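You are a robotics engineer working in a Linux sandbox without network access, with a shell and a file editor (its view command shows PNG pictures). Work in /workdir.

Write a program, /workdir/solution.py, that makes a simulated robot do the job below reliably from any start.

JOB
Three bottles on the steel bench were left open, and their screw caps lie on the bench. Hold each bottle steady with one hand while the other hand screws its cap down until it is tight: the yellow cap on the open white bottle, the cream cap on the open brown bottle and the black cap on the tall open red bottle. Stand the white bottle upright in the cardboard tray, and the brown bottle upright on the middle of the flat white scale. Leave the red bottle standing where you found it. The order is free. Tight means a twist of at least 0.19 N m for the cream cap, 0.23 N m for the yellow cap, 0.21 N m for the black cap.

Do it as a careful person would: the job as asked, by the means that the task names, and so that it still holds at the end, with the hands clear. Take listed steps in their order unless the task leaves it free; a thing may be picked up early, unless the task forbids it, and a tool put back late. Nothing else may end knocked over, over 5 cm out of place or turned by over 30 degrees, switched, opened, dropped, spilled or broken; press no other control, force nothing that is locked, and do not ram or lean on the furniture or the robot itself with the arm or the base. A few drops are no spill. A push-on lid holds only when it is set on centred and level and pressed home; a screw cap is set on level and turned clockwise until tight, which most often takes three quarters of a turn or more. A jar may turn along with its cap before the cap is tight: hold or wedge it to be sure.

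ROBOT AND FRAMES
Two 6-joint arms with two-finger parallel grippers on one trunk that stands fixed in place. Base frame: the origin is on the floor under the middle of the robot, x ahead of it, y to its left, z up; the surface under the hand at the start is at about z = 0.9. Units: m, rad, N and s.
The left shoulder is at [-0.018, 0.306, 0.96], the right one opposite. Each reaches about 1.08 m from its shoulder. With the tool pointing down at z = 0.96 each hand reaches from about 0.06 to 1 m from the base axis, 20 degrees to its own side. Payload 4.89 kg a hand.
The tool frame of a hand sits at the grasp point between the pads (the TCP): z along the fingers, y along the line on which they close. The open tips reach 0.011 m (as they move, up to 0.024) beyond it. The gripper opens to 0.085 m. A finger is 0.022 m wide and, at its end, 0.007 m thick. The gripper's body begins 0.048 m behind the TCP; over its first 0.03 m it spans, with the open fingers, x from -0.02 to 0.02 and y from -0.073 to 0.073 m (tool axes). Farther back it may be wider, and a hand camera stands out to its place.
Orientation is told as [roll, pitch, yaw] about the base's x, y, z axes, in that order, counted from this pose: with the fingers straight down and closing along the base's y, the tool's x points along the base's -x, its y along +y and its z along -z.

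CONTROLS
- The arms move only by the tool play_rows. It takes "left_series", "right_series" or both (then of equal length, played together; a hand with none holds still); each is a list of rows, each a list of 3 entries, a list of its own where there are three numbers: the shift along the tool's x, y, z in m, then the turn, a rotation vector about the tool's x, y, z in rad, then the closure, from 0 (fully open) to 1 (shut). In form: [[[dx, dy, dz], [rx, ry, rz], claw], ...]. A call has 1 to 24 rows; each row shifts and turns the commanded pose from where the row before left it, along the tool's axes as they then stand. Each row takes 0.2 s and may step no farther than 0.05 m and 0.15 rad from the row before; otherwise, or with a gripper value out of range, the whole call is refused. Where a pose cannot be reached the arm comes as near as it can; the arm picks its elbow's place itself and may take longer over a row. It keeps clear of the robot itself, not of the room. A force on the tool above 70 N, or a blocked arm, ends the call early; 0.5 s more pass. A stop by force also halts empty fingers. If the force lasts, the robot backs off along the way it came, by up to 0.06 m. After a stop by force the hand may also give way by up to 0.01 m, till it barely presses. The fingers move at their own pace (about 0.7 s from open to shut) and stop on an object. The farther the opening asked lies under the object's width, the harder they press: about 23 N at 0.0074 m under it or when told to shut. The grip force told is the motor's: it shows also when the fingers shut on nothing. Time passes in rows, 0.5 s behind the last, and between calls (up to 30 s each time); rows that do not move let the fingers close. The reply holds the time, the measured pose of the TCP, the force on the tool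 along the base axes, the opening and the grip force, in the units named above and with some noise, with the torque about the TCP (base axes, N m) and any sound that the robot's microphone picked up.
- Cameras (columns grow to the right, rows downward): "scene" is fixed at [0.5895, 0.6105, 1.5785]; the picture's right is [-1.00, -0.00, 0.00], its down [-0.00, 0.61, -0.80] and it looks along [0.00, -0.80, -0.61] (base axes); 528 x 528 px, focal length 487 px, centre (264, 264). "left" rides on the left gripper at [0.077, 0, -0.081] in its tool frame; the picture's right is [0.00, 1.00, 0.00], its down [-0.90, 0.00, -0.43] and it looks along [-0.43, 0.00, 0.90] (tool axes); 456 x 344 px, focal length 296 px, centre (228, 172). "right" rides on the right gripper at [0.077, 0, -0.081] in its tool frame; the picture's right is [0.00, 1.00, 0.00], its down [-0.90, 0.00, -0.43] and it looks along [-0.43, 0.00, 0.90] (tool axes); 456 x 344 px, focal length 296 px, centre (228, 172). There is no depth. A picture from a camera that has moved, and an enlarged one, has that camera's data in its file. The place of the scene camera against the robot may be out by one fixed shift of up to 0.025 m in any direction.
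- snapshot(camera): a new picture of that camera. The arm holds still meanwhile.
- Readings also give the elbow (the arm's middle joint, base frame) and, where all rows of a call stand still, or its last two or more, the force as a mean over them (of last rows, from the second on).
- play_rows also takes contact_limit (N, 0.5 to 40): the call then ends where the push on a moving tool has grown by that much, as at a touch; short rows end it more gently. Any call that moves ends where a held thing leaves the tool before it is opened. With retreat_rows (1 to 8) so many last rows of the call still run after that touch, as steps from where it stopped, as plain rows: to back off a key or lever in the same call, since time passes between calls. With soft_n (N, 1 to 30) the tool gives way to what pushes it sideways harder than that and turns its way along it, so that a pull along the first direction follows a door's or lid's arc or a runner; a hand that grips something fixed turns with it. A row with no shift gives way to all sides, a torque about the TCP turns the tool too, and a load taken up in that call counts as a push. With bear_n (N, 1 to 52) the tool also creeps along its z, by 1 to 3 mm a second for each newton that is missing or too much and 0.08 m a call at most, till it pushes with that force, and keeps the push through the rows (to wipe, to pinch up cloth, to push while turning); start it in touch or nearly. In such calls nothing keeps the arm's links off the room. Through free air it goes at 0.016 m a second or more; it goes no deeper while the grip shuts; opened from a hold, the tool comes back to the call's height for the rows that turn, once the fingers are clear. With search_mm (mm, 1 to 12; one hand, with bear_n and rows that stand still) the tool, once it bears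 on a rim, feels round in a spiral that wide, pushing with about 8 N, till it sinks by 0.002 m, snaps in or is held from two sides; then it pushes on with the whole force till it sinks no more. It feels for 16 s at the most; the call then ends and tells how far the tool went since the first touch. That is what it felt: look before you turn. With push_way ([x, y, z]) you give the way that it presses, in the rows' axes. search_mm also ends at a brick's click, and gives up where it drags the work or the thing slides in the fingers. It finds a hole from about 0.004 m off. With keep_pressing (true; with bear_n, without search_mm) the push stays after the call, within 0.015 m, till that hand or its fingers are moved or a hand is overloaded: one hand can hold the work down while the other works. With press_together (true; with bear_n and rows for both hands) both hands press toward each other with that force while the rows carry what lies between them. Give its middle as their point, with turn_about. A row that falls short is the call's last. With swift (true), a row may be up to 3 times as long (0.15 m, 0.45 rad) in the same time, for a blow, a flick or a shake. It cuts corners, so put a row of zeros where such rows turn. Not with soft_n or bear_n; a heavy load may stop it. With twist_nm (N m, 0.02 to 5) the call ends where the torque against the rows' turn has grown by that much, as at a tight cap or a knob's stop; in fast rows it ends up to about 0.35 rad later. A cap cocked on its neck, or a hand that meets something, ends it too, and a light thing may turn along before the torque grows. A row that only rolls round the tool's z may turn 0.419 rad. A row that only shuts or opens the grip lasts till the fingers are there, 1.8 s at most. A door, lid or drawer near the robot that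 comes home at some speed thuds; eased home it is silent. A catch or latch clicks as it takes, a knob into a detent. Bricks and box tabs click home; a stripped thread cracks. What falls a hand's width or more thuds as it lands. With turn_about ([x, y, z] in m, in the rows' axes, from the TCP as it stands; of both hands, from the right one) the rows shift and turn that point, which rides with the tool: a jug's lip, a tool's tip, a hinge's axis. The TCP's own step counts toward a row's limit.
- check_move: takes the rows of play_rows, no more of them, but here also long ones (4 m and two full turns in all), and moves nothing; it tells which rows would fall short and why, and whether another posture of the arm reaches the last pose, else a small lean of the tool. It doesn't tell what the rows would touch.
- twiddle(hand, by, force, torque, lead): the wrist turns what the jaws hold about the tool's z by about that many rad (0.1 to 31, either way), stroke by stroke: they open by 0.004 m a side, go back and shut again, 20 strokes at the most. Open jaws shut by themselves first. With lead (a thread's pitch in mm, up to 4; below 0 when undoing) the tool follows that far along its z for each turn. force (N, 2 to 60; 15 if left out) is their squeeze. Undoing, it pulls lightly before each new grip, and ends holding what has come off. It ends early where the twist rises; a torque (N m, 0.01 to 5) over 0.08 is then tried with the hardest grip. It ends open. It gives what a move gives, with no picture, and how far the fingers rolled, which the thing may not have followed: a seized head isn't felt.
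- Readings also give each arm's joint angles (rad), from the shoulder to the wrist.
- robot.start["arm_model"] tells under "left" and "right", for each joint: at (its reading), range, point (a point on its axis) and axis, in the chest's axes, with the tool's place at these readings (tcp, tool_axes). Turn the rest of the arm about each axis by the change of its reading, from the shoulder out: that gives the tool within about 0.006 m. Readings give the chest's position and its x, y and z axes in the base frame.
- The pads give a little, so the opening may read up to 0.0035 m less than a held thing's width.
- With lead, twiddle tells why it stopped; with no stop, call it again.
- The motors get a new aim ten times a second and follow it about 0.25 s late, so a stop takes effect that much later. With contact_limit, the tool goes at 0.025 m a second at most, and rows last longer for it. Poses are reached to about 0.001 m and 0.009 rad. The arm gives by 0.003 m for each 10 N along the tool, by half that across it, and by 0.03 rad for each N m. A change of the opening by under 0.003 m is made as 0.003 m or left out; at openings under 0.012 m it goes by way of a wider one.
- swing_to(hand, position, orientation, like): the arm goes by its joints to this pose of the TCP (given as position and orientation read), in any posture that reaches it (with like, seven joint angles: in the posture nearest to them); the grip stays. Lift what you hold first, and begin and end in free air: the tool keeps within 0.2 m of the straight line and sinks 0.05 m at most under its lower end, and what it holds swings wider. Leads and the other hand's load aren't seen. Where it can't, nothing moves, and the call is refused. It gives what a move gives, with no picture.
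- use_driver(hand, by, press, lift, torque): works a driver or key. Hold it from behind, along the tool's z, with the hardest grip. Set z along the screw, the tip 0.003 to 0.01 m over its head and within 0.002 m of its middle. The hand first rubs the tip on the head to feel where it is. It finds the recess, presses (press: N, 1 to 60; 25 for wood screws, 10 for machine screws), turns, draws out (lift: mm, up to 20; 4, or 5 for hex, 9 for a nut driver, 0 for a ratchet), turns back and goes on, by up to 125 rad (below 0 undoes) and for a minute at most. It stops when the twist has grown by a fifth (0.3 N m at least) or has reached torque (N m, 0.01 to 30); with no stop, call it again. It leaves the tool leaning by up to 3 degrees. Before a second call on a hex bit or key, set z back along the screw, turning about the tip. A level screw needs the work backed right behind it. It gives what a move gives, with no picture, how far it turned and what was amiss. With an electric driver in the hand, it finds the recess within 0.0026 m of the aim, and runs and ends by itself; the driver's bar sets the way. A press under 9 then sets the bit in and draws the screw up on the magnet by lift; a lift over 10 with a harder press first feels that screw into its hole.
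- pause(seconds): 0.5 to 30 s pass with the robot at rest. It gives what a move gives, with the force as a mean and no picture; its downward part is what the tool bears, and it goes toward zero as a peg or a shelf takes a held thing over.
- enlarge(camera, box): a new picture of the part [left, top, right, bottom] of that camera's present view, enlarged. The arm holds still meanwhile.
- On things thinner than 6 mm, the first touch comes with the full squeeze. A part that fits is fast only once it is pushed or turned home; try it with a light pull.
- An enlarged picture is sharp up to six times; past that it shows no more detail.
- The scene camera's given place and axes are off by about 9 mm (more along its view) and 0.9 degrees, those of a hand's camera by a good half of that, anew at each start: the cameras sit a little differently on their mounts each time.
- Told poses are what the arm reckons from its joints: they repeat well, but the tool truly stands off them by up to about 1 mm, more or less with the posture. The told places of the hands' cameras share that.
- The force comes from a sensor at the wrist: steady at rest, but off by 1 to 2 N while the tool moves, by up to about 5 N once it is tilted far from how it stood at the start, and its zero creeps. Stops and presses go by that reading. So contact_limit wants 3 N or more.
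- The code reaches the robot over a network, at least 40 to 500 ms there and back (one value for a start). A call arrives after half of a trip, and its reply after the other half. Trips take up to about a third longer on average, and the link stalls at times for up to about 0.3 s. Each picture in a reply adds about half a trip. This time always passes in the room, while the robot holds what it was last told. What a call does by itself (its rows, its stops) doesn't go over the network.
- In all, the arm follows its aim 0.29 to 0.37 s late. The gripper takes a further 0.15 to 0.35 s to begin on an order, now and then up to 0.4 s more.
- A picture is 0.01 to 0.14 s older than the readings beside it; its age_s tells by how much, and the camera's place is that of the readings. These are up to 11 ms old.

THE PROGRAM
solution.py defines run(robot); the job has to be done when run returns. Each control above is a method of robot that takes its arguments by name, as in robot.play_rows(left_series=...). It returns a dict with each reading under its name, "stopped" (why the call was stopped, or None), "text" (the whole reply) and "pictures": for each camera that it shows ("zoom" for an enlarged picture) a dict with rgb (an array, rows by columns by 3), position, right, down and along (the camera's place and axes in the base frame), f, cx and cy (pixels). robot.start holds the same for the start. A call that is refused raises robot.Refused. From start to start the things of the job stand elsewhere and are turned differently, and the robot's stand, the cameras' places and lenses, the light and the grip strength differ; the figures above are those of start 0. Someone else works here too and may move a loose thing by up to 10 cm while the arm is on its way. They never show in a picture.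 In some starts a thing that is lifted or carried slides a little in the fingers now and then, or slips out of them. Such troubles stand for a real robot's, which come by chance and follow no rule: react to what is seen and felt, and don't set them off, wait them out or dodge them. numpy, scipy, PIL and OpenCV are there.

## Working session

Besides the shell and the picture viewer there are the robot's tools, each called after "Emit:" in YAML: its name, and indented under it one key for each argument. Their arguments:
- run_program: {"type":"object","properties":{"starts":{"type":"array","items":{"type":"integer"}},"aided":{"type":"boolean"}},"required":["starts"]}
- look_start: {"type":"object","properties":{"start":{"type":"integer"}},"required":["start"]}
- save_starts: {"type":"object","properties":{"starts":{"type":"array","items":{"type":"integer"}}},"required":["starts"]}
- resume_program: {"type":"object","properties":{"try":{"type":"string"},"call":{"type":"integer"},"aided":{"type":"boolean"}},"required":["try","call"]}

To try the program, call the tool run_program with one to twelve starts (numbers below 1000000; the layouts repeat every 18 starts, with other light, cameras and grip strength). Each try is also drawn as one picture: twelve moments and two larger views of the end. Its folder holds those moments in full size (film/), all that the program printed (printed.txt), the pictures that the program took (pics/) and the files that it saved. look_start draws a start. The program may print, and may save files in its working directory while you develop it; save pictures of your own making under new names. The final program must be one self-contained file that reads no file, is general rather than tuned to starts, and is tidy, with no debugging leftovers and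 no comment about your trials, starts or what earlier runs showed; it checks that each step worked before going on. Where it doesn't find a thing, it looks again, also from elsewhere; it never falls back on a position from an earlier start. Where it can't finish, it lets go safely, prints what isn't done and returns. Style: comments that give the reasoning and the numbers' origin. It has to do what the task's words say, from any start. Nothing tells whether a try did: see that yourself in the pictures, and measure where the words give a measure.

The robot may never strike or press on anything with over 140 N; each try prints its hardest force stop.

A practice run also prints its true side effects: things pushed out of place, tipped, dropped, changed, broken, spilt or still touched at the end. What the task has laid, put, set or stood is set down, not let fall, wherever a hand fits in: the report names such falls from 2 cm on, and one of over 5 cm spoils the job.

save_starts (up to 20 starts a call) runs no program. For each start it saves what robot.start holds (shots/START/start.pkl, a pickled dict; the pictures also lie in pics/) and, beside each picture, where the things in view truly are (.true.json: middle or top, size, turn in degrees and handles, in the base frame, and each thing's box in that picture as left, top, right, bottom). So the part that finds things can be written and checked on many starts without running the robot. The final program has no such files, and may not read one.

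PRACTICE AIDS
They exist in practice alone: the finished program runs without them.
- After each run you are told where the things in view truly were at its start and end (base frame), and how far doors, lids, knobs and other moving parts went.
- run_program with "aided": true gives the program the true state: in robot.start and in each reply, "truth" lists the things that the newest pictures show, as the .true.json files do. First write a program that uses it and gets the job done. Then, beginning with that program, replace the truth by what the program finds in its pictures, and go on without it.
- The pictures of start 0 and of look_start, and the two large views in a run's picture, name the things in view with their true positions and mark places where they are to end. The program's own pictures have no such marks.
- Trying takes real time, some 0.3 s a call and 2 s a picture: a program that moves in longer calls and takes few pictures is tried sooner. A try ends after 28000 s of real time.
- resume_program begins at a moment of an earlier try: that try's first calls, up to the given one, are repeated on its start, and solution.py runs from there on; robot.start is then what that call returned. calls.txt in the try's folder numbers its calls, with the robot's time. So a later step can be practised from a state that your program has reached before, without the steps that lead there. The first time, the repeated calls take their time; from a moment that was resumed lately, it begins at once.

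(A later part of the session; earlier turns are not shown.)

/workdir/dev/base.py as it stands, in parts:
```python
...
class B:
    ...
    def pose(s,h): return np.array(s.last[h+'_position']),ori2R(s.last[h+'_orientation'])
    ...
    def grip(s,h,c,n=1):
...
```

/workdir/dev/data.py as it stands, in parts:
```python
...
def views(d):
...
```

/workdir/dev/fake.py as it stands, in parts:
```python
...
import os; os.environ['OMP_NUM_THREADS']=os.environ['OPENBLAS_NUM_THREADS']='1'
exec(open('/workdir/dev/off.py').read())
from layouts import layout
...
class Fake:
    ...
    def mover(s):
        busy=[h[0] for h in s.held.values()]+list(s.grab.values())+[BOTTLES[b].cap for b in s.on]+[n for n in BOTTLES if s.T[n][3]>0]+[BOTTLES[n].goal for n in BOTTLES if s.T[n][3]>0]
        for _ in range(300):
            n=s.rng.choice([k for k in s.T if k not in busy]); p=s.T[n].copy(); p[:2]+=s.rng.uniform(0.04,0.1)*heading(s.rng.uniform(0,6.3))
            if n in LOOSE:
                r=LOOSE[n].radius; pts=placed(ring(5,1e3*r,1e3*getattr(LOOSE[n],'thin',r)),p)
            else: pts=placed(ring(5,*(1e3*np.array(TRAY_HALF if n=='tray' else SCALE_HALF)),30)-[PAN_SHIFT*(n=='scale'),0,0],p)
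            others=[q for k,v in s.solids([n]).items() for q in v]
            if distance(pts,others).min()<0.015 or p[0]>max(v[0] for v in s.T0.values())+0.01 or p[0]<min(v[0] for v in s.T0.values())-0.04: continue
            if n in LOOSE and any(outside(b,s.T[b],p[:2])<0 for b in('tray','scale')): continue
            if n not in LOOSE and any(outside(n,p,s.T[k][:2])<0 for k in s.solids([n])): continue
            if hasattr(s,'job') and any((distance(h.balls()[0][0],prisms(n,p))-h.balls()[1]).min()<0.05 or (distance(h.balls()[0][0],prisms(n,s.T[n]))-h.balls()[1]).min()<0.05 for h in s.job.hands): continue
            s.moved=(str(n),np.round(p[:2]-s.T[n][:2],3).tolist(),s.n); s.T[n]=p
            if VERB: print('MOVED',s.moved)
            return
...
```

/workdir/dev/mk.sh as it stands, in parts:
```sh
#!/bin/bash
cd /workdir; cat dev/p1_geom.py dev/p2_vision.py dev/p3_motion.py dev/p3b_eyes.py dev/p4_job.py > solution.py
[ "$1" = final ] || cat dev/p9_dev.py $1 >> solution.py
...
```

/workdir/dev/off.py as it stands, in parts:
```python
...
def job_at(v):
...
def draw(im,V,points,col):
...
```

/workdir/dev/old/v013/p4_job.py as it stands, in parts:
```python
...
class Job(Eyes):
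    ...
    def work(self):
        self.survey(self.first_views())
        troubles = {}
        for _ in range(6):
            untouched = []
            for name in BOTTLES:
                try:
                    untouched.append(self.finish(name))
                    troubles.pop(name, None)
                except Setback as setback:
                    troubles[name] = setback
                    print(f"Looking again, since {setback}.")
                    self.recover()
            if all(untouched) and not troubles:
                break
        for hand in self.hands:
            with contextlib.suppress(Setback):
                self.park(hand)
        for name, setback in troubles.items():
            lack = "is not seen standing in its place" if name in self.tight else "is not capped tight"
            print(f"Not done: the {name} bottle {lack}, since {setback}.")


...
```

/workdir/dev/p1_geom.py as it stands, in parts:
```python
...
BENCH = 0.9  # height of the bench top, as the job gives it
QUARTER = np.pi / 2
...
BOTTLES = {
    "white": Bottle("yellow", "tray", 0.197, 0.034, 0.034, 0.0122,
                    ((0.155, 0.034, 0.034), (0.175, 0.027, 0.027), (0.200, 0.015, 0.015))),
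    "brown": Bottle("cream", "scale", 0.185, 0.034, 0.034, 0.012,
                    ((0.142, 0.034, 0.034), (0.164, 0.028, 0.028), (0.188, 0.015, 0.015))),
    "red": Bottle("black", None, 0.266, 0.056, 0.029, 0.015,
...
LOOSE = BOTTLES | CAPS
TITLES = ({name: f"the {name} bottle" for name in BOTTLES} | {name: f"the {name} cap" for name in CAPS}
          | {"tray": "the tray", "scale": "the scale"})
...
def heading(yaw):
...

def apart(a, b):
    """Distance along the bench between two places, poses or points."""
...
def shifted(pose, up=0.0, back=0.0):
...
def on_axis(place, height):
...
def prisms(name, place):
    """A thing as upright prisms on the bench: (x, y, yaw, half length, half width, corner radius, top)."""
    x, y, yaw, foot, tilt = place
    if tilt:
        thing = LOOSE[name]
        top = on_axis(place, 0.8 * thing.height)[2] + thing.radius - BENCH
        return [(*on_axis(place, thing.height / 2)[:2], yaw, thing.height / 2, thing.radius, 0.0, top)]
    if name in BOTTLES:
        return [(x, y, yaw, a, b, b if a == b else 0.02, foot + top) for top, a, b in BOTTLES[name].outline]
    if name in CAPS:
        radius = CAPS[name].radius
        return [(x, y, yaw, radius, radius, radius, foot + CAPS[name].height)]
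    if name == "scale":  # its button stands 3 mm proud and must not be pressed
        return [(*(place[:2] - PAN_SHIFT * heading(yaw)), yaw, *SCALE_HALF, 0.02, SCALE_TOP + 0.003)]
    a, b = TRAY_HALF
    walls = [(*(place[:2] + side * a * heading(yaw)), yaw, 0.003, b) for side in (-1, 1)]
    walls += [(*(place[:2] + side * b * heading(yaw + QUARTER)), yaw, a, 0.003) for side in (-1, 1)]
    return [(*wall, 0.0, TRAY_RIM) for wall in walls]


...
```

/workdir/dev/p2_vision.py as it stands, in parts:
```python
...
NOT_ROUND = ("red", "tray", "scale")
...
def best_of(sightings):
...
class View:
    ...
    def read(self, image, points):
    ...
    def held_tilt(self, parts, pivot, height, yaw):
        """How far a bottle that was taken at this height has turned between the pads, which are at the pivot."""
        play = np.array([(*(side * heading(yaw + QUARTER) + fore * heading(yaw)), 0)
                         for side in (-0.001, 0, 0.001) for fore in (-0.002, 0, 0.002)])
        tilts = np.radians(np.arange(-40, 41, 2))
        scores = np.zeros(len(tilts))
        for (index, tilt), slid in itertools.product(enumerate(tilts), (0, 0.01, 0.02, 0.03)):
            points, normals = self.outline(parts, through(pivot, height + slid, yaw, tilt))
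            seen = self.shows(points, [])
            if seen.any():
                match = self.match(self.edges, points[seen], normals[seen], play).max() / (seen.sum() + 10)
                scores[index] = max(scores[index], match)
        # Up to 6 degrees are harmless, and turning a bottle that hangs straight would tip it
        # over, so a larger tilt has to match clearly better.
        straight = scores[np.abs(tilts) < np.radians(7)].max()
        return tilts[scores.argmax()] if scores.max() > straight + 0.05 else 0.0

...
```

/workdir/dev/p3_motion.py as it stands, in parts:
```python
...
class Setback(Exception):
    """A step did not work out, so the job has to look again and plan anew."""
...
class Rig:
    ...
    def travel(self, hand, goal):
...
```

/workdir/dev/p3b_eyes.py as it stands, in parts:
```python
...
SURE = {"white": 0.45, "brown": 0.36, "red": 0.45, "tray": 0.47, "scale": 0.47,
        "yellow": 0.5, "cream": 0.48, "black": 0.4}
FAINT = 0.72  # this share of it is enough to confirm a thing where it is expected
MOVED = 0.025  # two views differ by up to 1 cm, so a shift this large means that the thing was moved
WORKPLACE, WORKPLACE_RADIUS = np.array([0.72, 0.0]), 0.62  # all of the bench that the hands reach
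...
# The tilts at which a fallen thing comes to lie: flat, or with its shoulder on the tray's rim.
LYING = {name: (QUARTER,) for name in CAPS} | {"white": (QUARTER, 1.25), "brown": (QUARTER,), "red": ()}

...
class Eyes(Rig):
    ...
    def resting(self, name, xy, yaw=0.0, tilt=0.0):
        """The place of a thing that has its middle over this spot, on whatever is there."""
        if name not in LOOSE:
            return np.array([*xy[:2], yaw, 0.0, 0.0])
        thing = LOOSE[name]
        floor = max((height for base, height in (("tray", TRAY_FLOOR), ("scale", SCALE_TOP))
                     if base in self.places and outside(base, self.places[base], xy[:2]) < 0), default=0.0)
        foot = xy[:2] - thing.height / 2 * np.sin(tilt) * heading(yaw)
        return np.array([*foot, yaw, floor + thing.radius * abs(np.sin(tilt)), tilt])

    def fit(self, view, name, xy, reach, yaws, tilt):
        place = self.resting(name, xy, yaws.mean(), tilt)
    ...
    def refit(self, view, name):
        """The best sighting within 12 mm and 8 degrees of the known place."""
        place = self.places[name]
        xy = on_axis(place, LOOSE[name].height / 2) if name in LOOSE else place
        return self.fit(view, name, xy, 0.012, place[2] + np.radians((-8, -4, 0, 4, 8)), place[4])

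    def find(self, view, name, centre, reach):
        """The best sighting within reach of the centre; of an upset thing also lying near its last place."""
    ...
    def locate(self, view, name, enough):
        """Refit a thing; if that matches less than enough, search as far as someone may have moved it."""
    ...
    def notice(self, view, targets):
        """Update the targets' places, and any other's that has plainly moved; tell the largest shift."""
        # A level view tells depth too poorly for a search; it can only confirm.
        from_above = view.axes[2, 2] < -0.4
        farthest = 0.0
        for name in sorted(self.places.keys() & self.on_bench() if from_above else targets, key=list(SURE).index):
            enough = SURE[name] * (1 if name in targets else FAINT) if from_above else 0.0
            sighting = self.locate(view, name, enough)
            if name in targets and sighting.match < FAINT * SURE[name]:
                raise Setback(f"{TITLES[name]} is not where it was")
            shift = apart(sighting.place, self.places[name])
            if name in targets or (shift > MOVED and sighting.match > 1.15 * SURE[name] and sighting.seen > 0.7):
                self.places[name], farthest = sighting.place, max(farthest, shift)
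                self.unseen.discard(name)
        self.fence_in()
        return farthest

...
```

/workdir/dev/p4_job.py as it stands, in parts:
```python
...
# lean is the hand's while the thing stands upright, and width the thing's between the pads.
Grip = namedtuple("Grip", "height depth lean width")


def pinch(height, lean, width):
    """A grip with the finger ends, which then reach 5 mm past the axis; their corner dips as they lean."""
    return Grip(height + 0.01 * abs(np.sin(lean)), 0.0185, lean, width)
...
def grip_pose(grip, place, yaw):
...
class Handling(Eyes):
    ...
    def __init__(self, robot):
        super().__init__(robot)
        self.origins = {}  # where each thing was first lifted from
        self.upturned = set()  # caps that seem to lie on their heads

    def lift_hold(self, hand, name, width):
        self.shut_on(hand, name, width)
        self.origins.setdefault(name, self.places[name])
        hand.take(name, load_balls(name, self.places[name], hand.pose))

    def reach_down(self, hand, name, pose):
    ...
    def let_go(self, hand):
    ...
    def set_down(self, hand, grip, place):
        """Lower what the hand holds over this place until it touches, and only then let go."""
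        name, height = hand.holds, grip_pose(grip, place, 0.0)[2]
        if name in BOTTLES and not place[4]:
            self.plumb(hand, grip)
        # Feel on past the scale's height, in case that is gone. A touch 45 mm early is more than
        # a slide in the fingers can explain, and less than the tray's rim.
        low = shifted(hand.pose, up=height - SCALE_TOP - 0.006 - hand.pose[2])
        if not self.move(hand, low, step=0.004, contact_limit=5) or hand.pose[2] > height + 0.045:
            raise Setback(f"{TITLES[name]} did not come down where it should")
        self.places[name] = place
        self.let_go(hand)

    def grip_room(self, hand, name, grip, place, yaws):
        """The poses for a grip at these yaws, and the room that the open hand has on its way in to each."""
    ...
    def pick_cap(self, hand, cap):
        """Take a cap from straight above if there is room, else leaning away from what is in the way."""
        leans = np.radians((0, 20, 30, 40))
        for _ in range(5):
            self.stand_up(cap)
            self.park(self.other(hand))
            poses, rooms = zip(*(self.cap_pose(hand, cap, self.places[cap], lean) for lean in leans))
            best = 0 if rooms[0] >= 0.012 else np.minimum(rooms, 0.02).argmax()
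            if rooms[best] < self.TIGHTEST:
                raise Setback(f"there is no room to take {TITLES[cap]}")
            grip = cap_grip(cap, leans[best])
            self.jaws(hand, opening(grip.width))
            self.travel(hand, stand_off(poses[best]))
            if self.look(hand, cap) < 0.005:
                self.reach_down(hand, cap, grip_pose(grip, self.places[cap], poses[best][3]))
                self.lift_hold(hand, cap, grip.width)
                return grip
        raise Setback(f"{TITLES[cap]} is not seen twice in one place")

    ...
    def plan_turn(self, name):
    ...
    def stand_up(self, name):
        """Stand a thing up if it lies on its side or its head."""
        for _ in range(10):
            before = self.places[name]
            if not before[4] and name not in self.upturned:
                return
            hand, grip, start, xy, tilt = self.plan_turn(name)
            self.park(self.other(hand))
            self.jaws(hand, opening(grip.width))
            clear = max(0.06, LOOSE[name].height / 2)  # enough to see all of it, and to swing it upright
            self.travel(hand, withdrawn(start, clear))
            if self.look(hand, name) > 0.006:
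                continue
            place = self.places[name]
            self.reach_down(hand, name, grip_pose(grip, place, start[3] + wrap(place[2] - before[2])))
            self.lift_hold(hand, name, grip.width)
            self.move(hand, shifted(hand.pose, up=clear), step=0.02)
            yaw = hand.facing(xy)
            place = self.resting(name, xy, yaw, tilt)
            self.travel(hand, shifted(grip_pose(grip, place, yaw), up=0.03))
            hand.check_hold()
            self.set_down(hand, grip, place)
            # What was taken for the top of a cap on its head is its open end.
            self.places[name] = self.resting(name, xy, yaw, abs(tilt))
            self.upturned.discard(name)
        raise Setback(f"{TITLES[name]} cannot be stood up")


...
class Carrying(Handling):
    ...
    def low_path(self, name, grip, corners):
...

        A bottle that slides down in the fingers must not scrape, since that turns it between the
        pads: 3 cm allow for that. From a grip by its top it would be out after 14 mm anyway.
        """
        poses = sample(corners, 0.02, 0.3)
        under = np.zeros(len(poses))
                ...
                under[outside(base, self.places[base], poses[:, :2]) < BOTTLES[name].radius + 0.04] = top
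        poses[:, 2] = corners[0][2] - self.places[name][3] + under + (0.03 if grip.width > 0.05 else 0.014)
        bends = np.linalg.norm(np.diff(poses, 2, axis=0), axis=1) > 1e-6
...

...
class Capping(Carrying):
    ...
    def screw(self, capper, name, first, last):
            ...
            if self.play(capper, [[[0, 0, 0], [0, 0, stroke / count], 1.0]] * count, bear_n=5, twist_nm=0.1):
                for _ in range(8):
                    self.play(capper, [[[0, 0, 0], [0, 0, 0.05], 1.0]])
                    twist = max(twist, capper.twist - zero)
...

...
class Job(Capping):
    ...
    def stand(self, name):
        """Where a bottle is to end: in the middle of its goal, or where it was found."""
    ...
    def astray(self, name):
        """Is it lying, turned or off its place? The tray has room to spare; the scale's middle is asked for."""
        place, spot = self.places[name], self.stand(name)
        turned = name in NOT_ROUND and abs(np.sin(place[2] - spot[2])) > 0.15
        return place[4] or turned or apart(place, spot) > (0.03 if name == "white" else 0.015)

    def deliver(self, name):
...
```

View /workdir/dev/t.png

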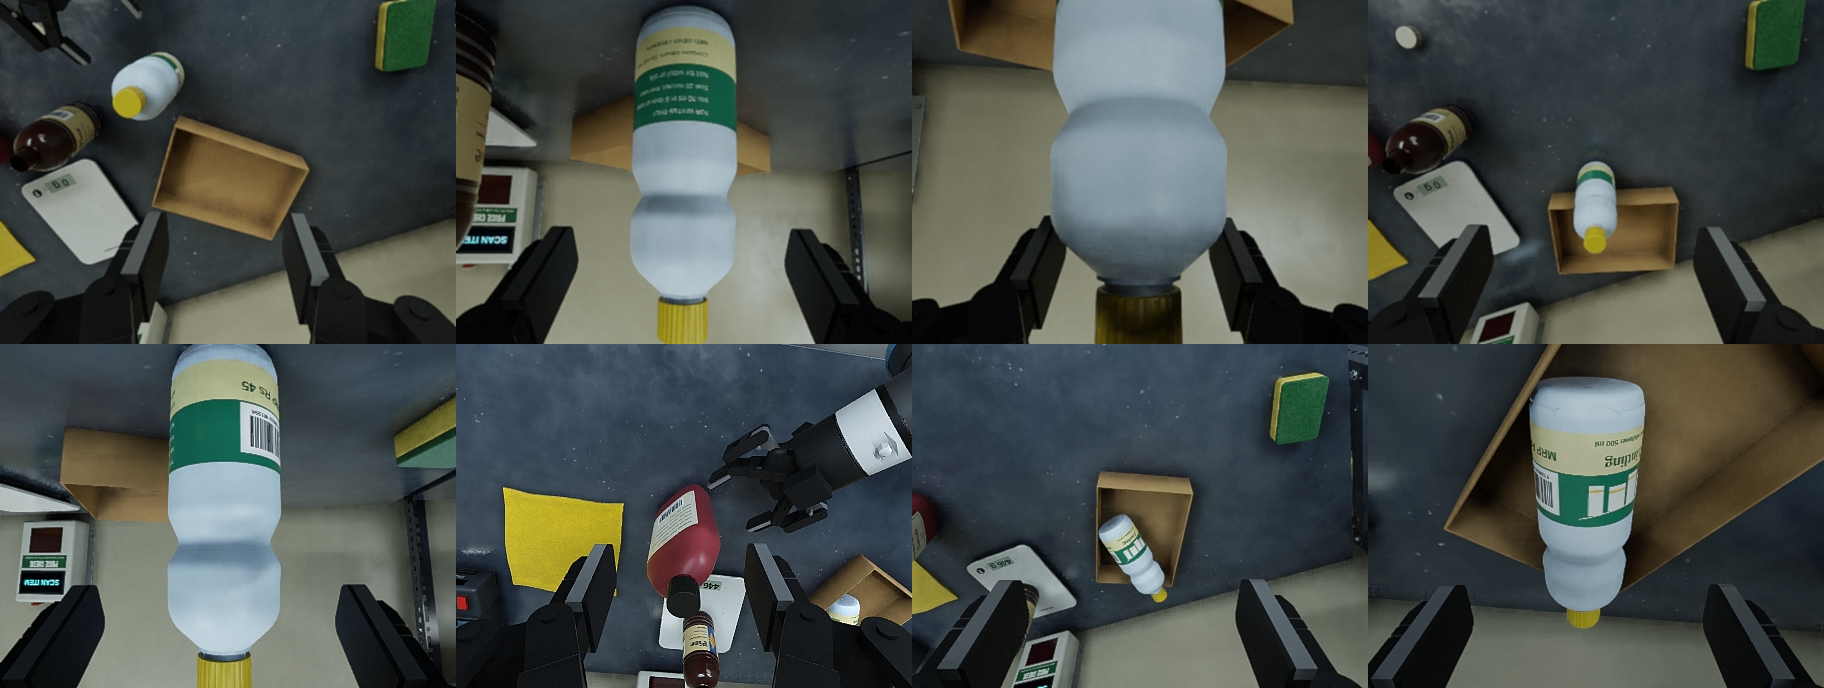

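```bash
cd /workdir; python3 - <<'EOF'
def sub(f,a,b):
    s=open(f).read(); assert s.count(a)==1,(f,a,s.count(a)); open(f,'w').write(s.replace(a,b))
J='dev/p4_job.py'; E='dev/p3b_eyes.py'
sub(J,'''Grip = namedtuple("Grip", "height depth lean width")
''','''Grip = namedtuple("Grip", "height depth lean width")
# How far a bottle can slide down in a grip by its body before its shoulder leaves the pads, and
# in a grip by its top before the cap does.
BODY_SLIDE, TOP_SLIDE = 0.045, 0.018
''')
sub(J,'''        A bottle that slides down in the fingers must not scrape, since that turns it between the
        pads: 3 cm allow for that. From a grip by its top it would be out after 14 mm anyway.
''','''        It stays as far off everything as the bottle can slide down in the fingers, since a foot
        that catches turns the bottle between the pads or drags the tray along.
''')
sub(J,"+ under + (0.03 if grip.width > 0.05 else 0.014)","+ under + (BODY_SLIDE if grip.width > 0.05 else TOP_SLIDE)")
sub(J,"self.travel(hand, shifted(grip_pose(grip, place, yaw), up=0.03))","self.travel(hand, shifted(grip_pose(grip, place, yaw), up=BODY_SLIDE))")
sub(J,'''        # Feel on past the scale's height, in case that is gone. A touch 45 mm early is more than
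        # a slide in the fingers can explain, and less than the tray's rim.
''','''        # Feel on past the scale's height, in case that is gone. A touch that comes earlier than a
        # slide in the fingers can explain is on something else, such as the tray's rim.
''')
sub(J,"hand.pose[2] > height + 0.045:","hand.pose[2] > height + BODY_SLIDE:")
sub(J,'''        self.places[name] = place
        self.let_go(hand)
''','''        self.places[name] = place
        self.unsettled.discard(name)
        self.let_go(hand)
''')
sub(J,'''        self.upturned = set()  # caps that seem to lie on their heads
''','''        self.unsettled = set()  # what has been lifted and not been set down since
        self.upturned = set()  # caps that seem to lie on their heads
''')
sub(J,'''        self.origins.setdefault(name, self.places[name])
''','''        self.origins.setdefault(name, self.places[name])
        self.unsettled.add(name)
''')
sub(J,'''        """Is it lying, turned or off its place? The tray has room to spare; the scale's middle is asked for."""
        place, spot = self.places[name], self.stand(name)
        turned = name in NOT_ROUND and abs(np.sin(place[2] - spot[2])) > 0.15
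        return place[4] or turned or apart(place, spot) > (0.03 if name == "white" else 0.015)
''','''        """Is it lying, turned or off its place, or has it only fallen there?"""
        place, spot = self.places[name], self.stand(name)
        turned = name in NOT_ROUND and abs(np.sin(place[2] - spot[2])) > 0.15
        leeway = 0.03 if name == "white" else 0.015  # the tray has room to spare; the scale's middle is asked for
        return place[4] or turned or apart(place, spot) > leeway or name in self.unsettled
''')
sub(J,"        for _ in range(8):\n            untouched = []","        for _ in range(6):\n            untouched = []")
sub('dev/p2_vision.py',"(0, 0.01, 0.02, 0.03)","(0, 0.01, 0.02, 0.03, 0.04)")
sub(E,'''            if name in targets and sighting.match < FAINT * SURE[name]:
                raise Setback(f"{TITLES[name]} is not where it was")
            shift = apart(sighting.place, self.places[name])
''','''            shift = apart(sighting.place, self.places[name])
            if name in targets and sighting.match < SURE[name] * (FAINT if shift < MOVED else 1):
                raise Setback(f"{TITLES[name]} is not where it was")
''')
sub(E,'''        foot = xy[:2] - thing.height / 2 * np.sin(tilt) * heading(yaw)
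        return np.array([*foot, yaw, floor + thing.radius * abs(np.sin(tilt)), tilt])
''','''        foot = xy[:2] - thing.height / 2 * np.sin(tilt) * heading(yaw)
        raised = 0.75 * thing.height * max(0.0, -np.cos(tilt))  # a bottle that lies head down rests on its shoulder
        return np.array([*foot, yaw, floor + thing.radius * abs(np.sin(tilt)) + raised, tilt])
''')
sub(E,'''        """The best sighting within 12 mm and 8 degrees of the known place."""
        place = self.places[name]
        xy = on_axis(place, LOOSE[name].height / 2) if name in LOOSE else place
        return self.fit(view, name, xy, 0.012, place[2] + np.radians((-8, -4, 0, 4, 8)), place[4])
''','''        """The best sighting within 12 mm and 8 degrees of the known place. A lying bottle may be propped up."""
        place, turns = self.places[name], np.radians((-8, -4, 0, 4, 8))
        xy = on_axis(place, LOOSE[name].height / 2) if name in LOOSE else place
        tilts = place[4] + turns if place[4] and name in BOTTLES else place[4:]
        return best_of(self.fit(view, name, xy, 0.012, place[2] + turns, tilt) for tilt in tilts)
''')
sub(E,'"white": (QUARTER, 1.25)','"white": (QUARTER, 1.3)')
sub('dev/p1_geom.py',"top = on_axis(place, 0.8 * thing.height)[2] + thing.radius - BENCH","top = max(foot, on_axis(place, 0.8 * thing.height)[2] - BENCH) + thing.radius")
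sub('dev/fake.py',"        for _ in range(300):\n","        for _ in range(300 if any(k not in busy for k in s.T) else 0):\n")
EOF
cat > dev/t_lying.py <<'EOF'
import sys,time; sys.path.insert(0,'/workdir/dev')
exec(open('/workdir/dev/off.py').read())
L=views('/workdir/runs/022_start127')
ims=[]; P=None
for n in (14,15,16,17,18,19,35,36,37,38,39,42):
    v=L[n-1]; J,hand,V=job_at(v); t=time.time()
    if P is not None and v['tag']!='survey': J.places['white']=P
    s=J.find(V,'white',WORKPLACE,WORKPLACE_RADIUS) if v['tag']=='survey' else J.locate(V,'white',SURE['white'])
    if s.match>SURE['white']: P=s.place
    print(n,v['tag'],v['cam'],np.round(s.place,3),np.round(on_axis(s.place,0.0985),3),round(float(s.match),2),round(float(s.seen),2),round(time.time()-t,1),v['raw']['white']['centre'],v['raw']['white']['tilt'])
    if v['tag']=='stand_up':
        J.places['white']=s.place; print(np.round(J.places['tray'],3)); 
        try: print(J.plan_turn('white')[1:])
        except Setback as e: print(e)
    im=cv2.imread(v['file'])
    if s.match: draw(im,V,s.points,(0,255,0))
    ims.append(im)
cv2.imwrite('/workdir/dev/t.png',np.vstack([np.hstack(ims[i:i+4]) for i in (0,4,8)]))
L=views('/workdir/runs/022_start125'); print(L[-1]['raw']['cream'],L[-1]['raw']['black'])
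EOF
python3 dev/t_lying.py
```

```text
14 survey left [ 0.765  0.072 -0.476  0.037  1.3  ] [0.85  0.029 0.963] 0.32 0.74 5.8 [0.94, 0.033, 0.954] 79
15 survey right [0.875 0.02  0.196 0.038 1.571] [0.971 0.039 0.938] 0.42 0.66 6.1 [0.94, 0.033, 0.954] 79
16 survey left [ 0.788 -0.175 -0.694  0.052  1.571] [ 0.864 -0.238  0.952] 0.28 0.43 2.7 [0.94, 0.033, 0.954] 79
17 survey right [0.845 0.015 0.188 0.038 1.571] [0.942 0.034 0.938] 0.36 0.63 5.2 [0.94, 0.033, 0.954] 79
18 survey left [0.835 0.022 0.135 0.037 1.3  ] [0.929 0.035 0.963] 0.52 0.99 6.3 [0.94, 0.033, 0.954] 79
19 survey right [0.844 0.018 0.109 0.037 1.3  ] [0.939 0.028 0.963] 0.44 0.69 5.2 [0.94, 0.033, 0.954] 79
35 watch left [0.843 0.023 0.127 0.037 1.37 ] [0.939 0.035 0.957] 0.72 1.0 0.5 [0.94, 0.033, 0.954] 79
36 stand_up left [0.845 0.021 0.127 0.037 1.37 ] [0.94  0.034 0.957] 0.53 1.0 0.6 [0.94, 0.033, 0.954] 79
[0.898 0.057 1.069 0.    0.   ]
(Grip(height=0.09, depth=0.008, lean=np.float64(2.0943951023931953), width=0.067), array([0.926753  , 0.03189833, 0.96127277, 0.12653637, 0.72458193]), array([ 0.67823157, -0.04744479]), 1.5707963267948966)
37 survey left [0.84  0.023 0.161 0.037 1.3  ] [0.934 0.039 0.963] 0.57 1.0 5.2 [0.94, 0.033, 0.954] 79
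38 survey right [ 0.844 -0.183  4.708  0.052  1.571] [ 0.844 -0.282  0.952] 0.34 0.69 4.0 [0.94, 0.033, 0.954] 79
39 watch right [0.841 0.017 0.144 0.038 1.44 ] [0.938 0.031 0.951] 0.56 0.98 0.8 [0.94, 0.033, 0.954] 79
42 stand_up left [0.841 0.022 0.118 0.037 1.37 ] [0.937 0.033 0.957] 0.44 0.83 16.3 [0.94, 0.033, 0.954] 79
[0.897 0.056 1.069 0.    0.   ]
(Grip(height=0.09, depth=0.008, lean=np.float64(2.0943951023931953), width=0.067), array([0.92378187, 0.03153756, 0.96127277, 0.11780972, 0.72458193]), array([0.6614706 , 0.02179538]), 1.5707963267948966)
{'name': 'cream cap', 'centre': [0.858, -0.107, 1.097], 'size': [0.03, 0.03, 0.019], 'yaw': -126.0, 'tilt': 0, 'foot_top_z': [1.088, 1.107]} {'name': 'black cap', 'centre': [0.653, -0.167, 1.156], 'size': [0.037, 0.037, 0.028], 'yaw': -60.0, 'tilt': 0, 'foot_top_z': [1.142, 1.17]}
```

View /workdir/dev/t.png

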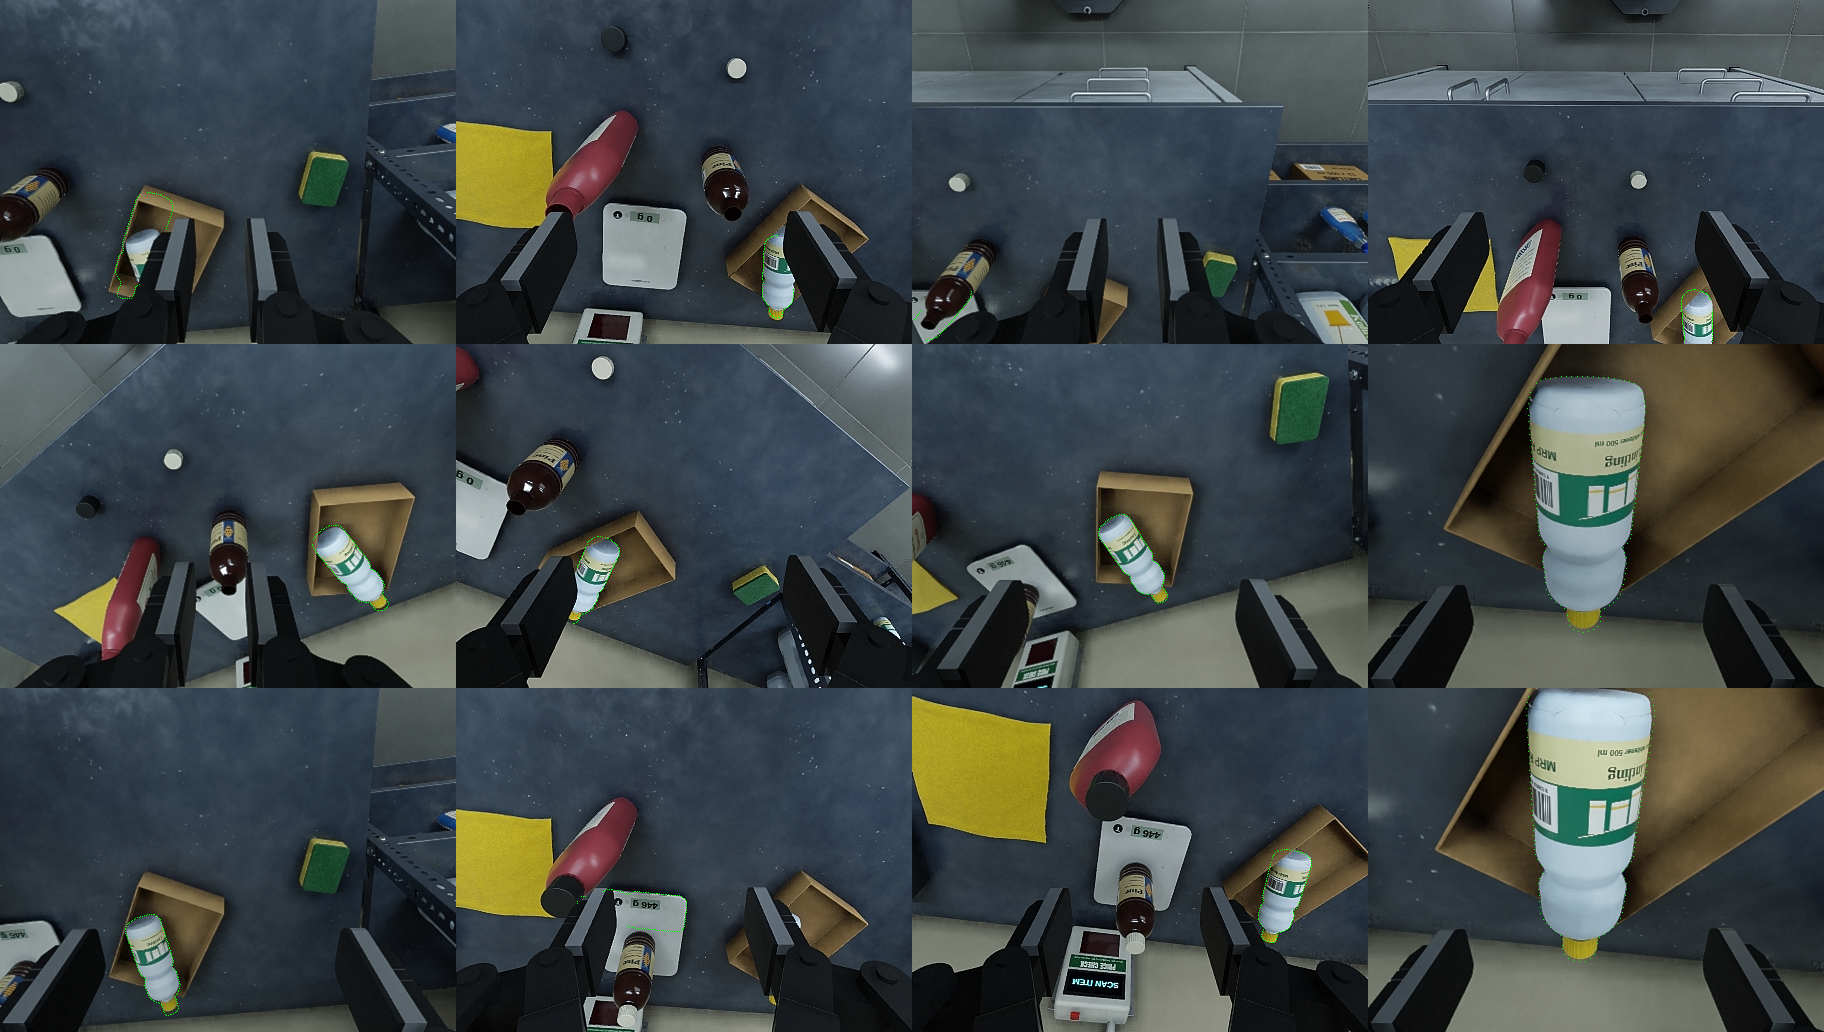

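```bash
cd /workdir; ls; ls dev; wc -l dev/p*.py; cat dev/mk.sh; cat dev/rep.sh
```

```text
dev
pics
runs
shots
solution.py
start0
v001.png
v002.png
views.pkl
aided1.py
base.py
bestof.py
chaos.py
data.py
displace.py
evalfind.py
evallook.py
evalneck.py
evalpin.py
fake.py
feas.py
grips.py
layouts.py
m_left0.png
m_left1.png
m_right0.png
m_right1.png
m_scene0.png
m_scene1.png
m_scene2.png
mk.sh
montage.py
off.py
old
overlay.py
p1_geom.py
p2_vision.py
p3_motion.py
p3b_eyes.py
p3b_eyes_aided.py
p4_job.py
p9_dev.py
padcal.pkl
padcal.py
padfit.py
padsum.py
plans.py
plotfind.py
prof.py
rect.py
refcal.pkl
refcal.py
regress.py
rep.sh
s019.py
s107.py
shapefit.py
showfind.py
state.py
t.png
t2.png
t3.png
t_lying.py
t_scale.py
t_way.py
tile.py
tiltfit.py
twocal.pkl
twocal.py
vis.py
x1.py
x2.py
x3.py
x4.py
x5.py
xx.py
   256 dev/p1_geom.py
   304 dev/p2_vision.py
   229 dev/p3_motion.py
   192 dev/p3b_eyes.py
    94 dev/p3b_eyes_aided.py
   656 dev/p4_job.py
    99 dev/p9_dev.py
    15 dev/padcal.py
    23 dev/padfit.py
    10 dev/padsum.py
    13 dev/plans.py
     9 dev/plotfind.py
     8 dev/prof.py
  1908 total
#!/bin/bash
cd /workdir; cat dev/p1_geom.py dev/p2_vision.py dev/p3_motion.py dev/p3b_eyes.py dev/p4_job.py > solution.py
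[ "$1" = final ] || cat dev/p9_dev.py $1 >> solution.py
python3 -c "import ast;ast.parse(open('solution.py').read())"
#!/bin/bash
# one line per try plus everything unusual
for d in /workdir/runs/$1_start*; do echo "== $(basename $d) $(tail -1 $d/log.txt | cut -c1-60) | screw $(grep -e '-> screw' $d/log.txt | awk '{printf "%.2f/%s/%s ",$4,$5,$6}')| slid $(grep -e '-> haul' $d/log.txt | awk '{printf "%s ",$5}')| search $(grep -c search_mm $d/log.txt)"; grep -E "SETBACK|ODD|NOTICED|MOVED|UNSEEN|BRING|CHECK|unscrew" $d/log.txt | cut -c1-${2:-190}; awk '/  look/{for(i=1;i<NF;i++) if($i=="shift" && $(i+1)>15) print}' $d/log.txt | cut -c1-150; done
```

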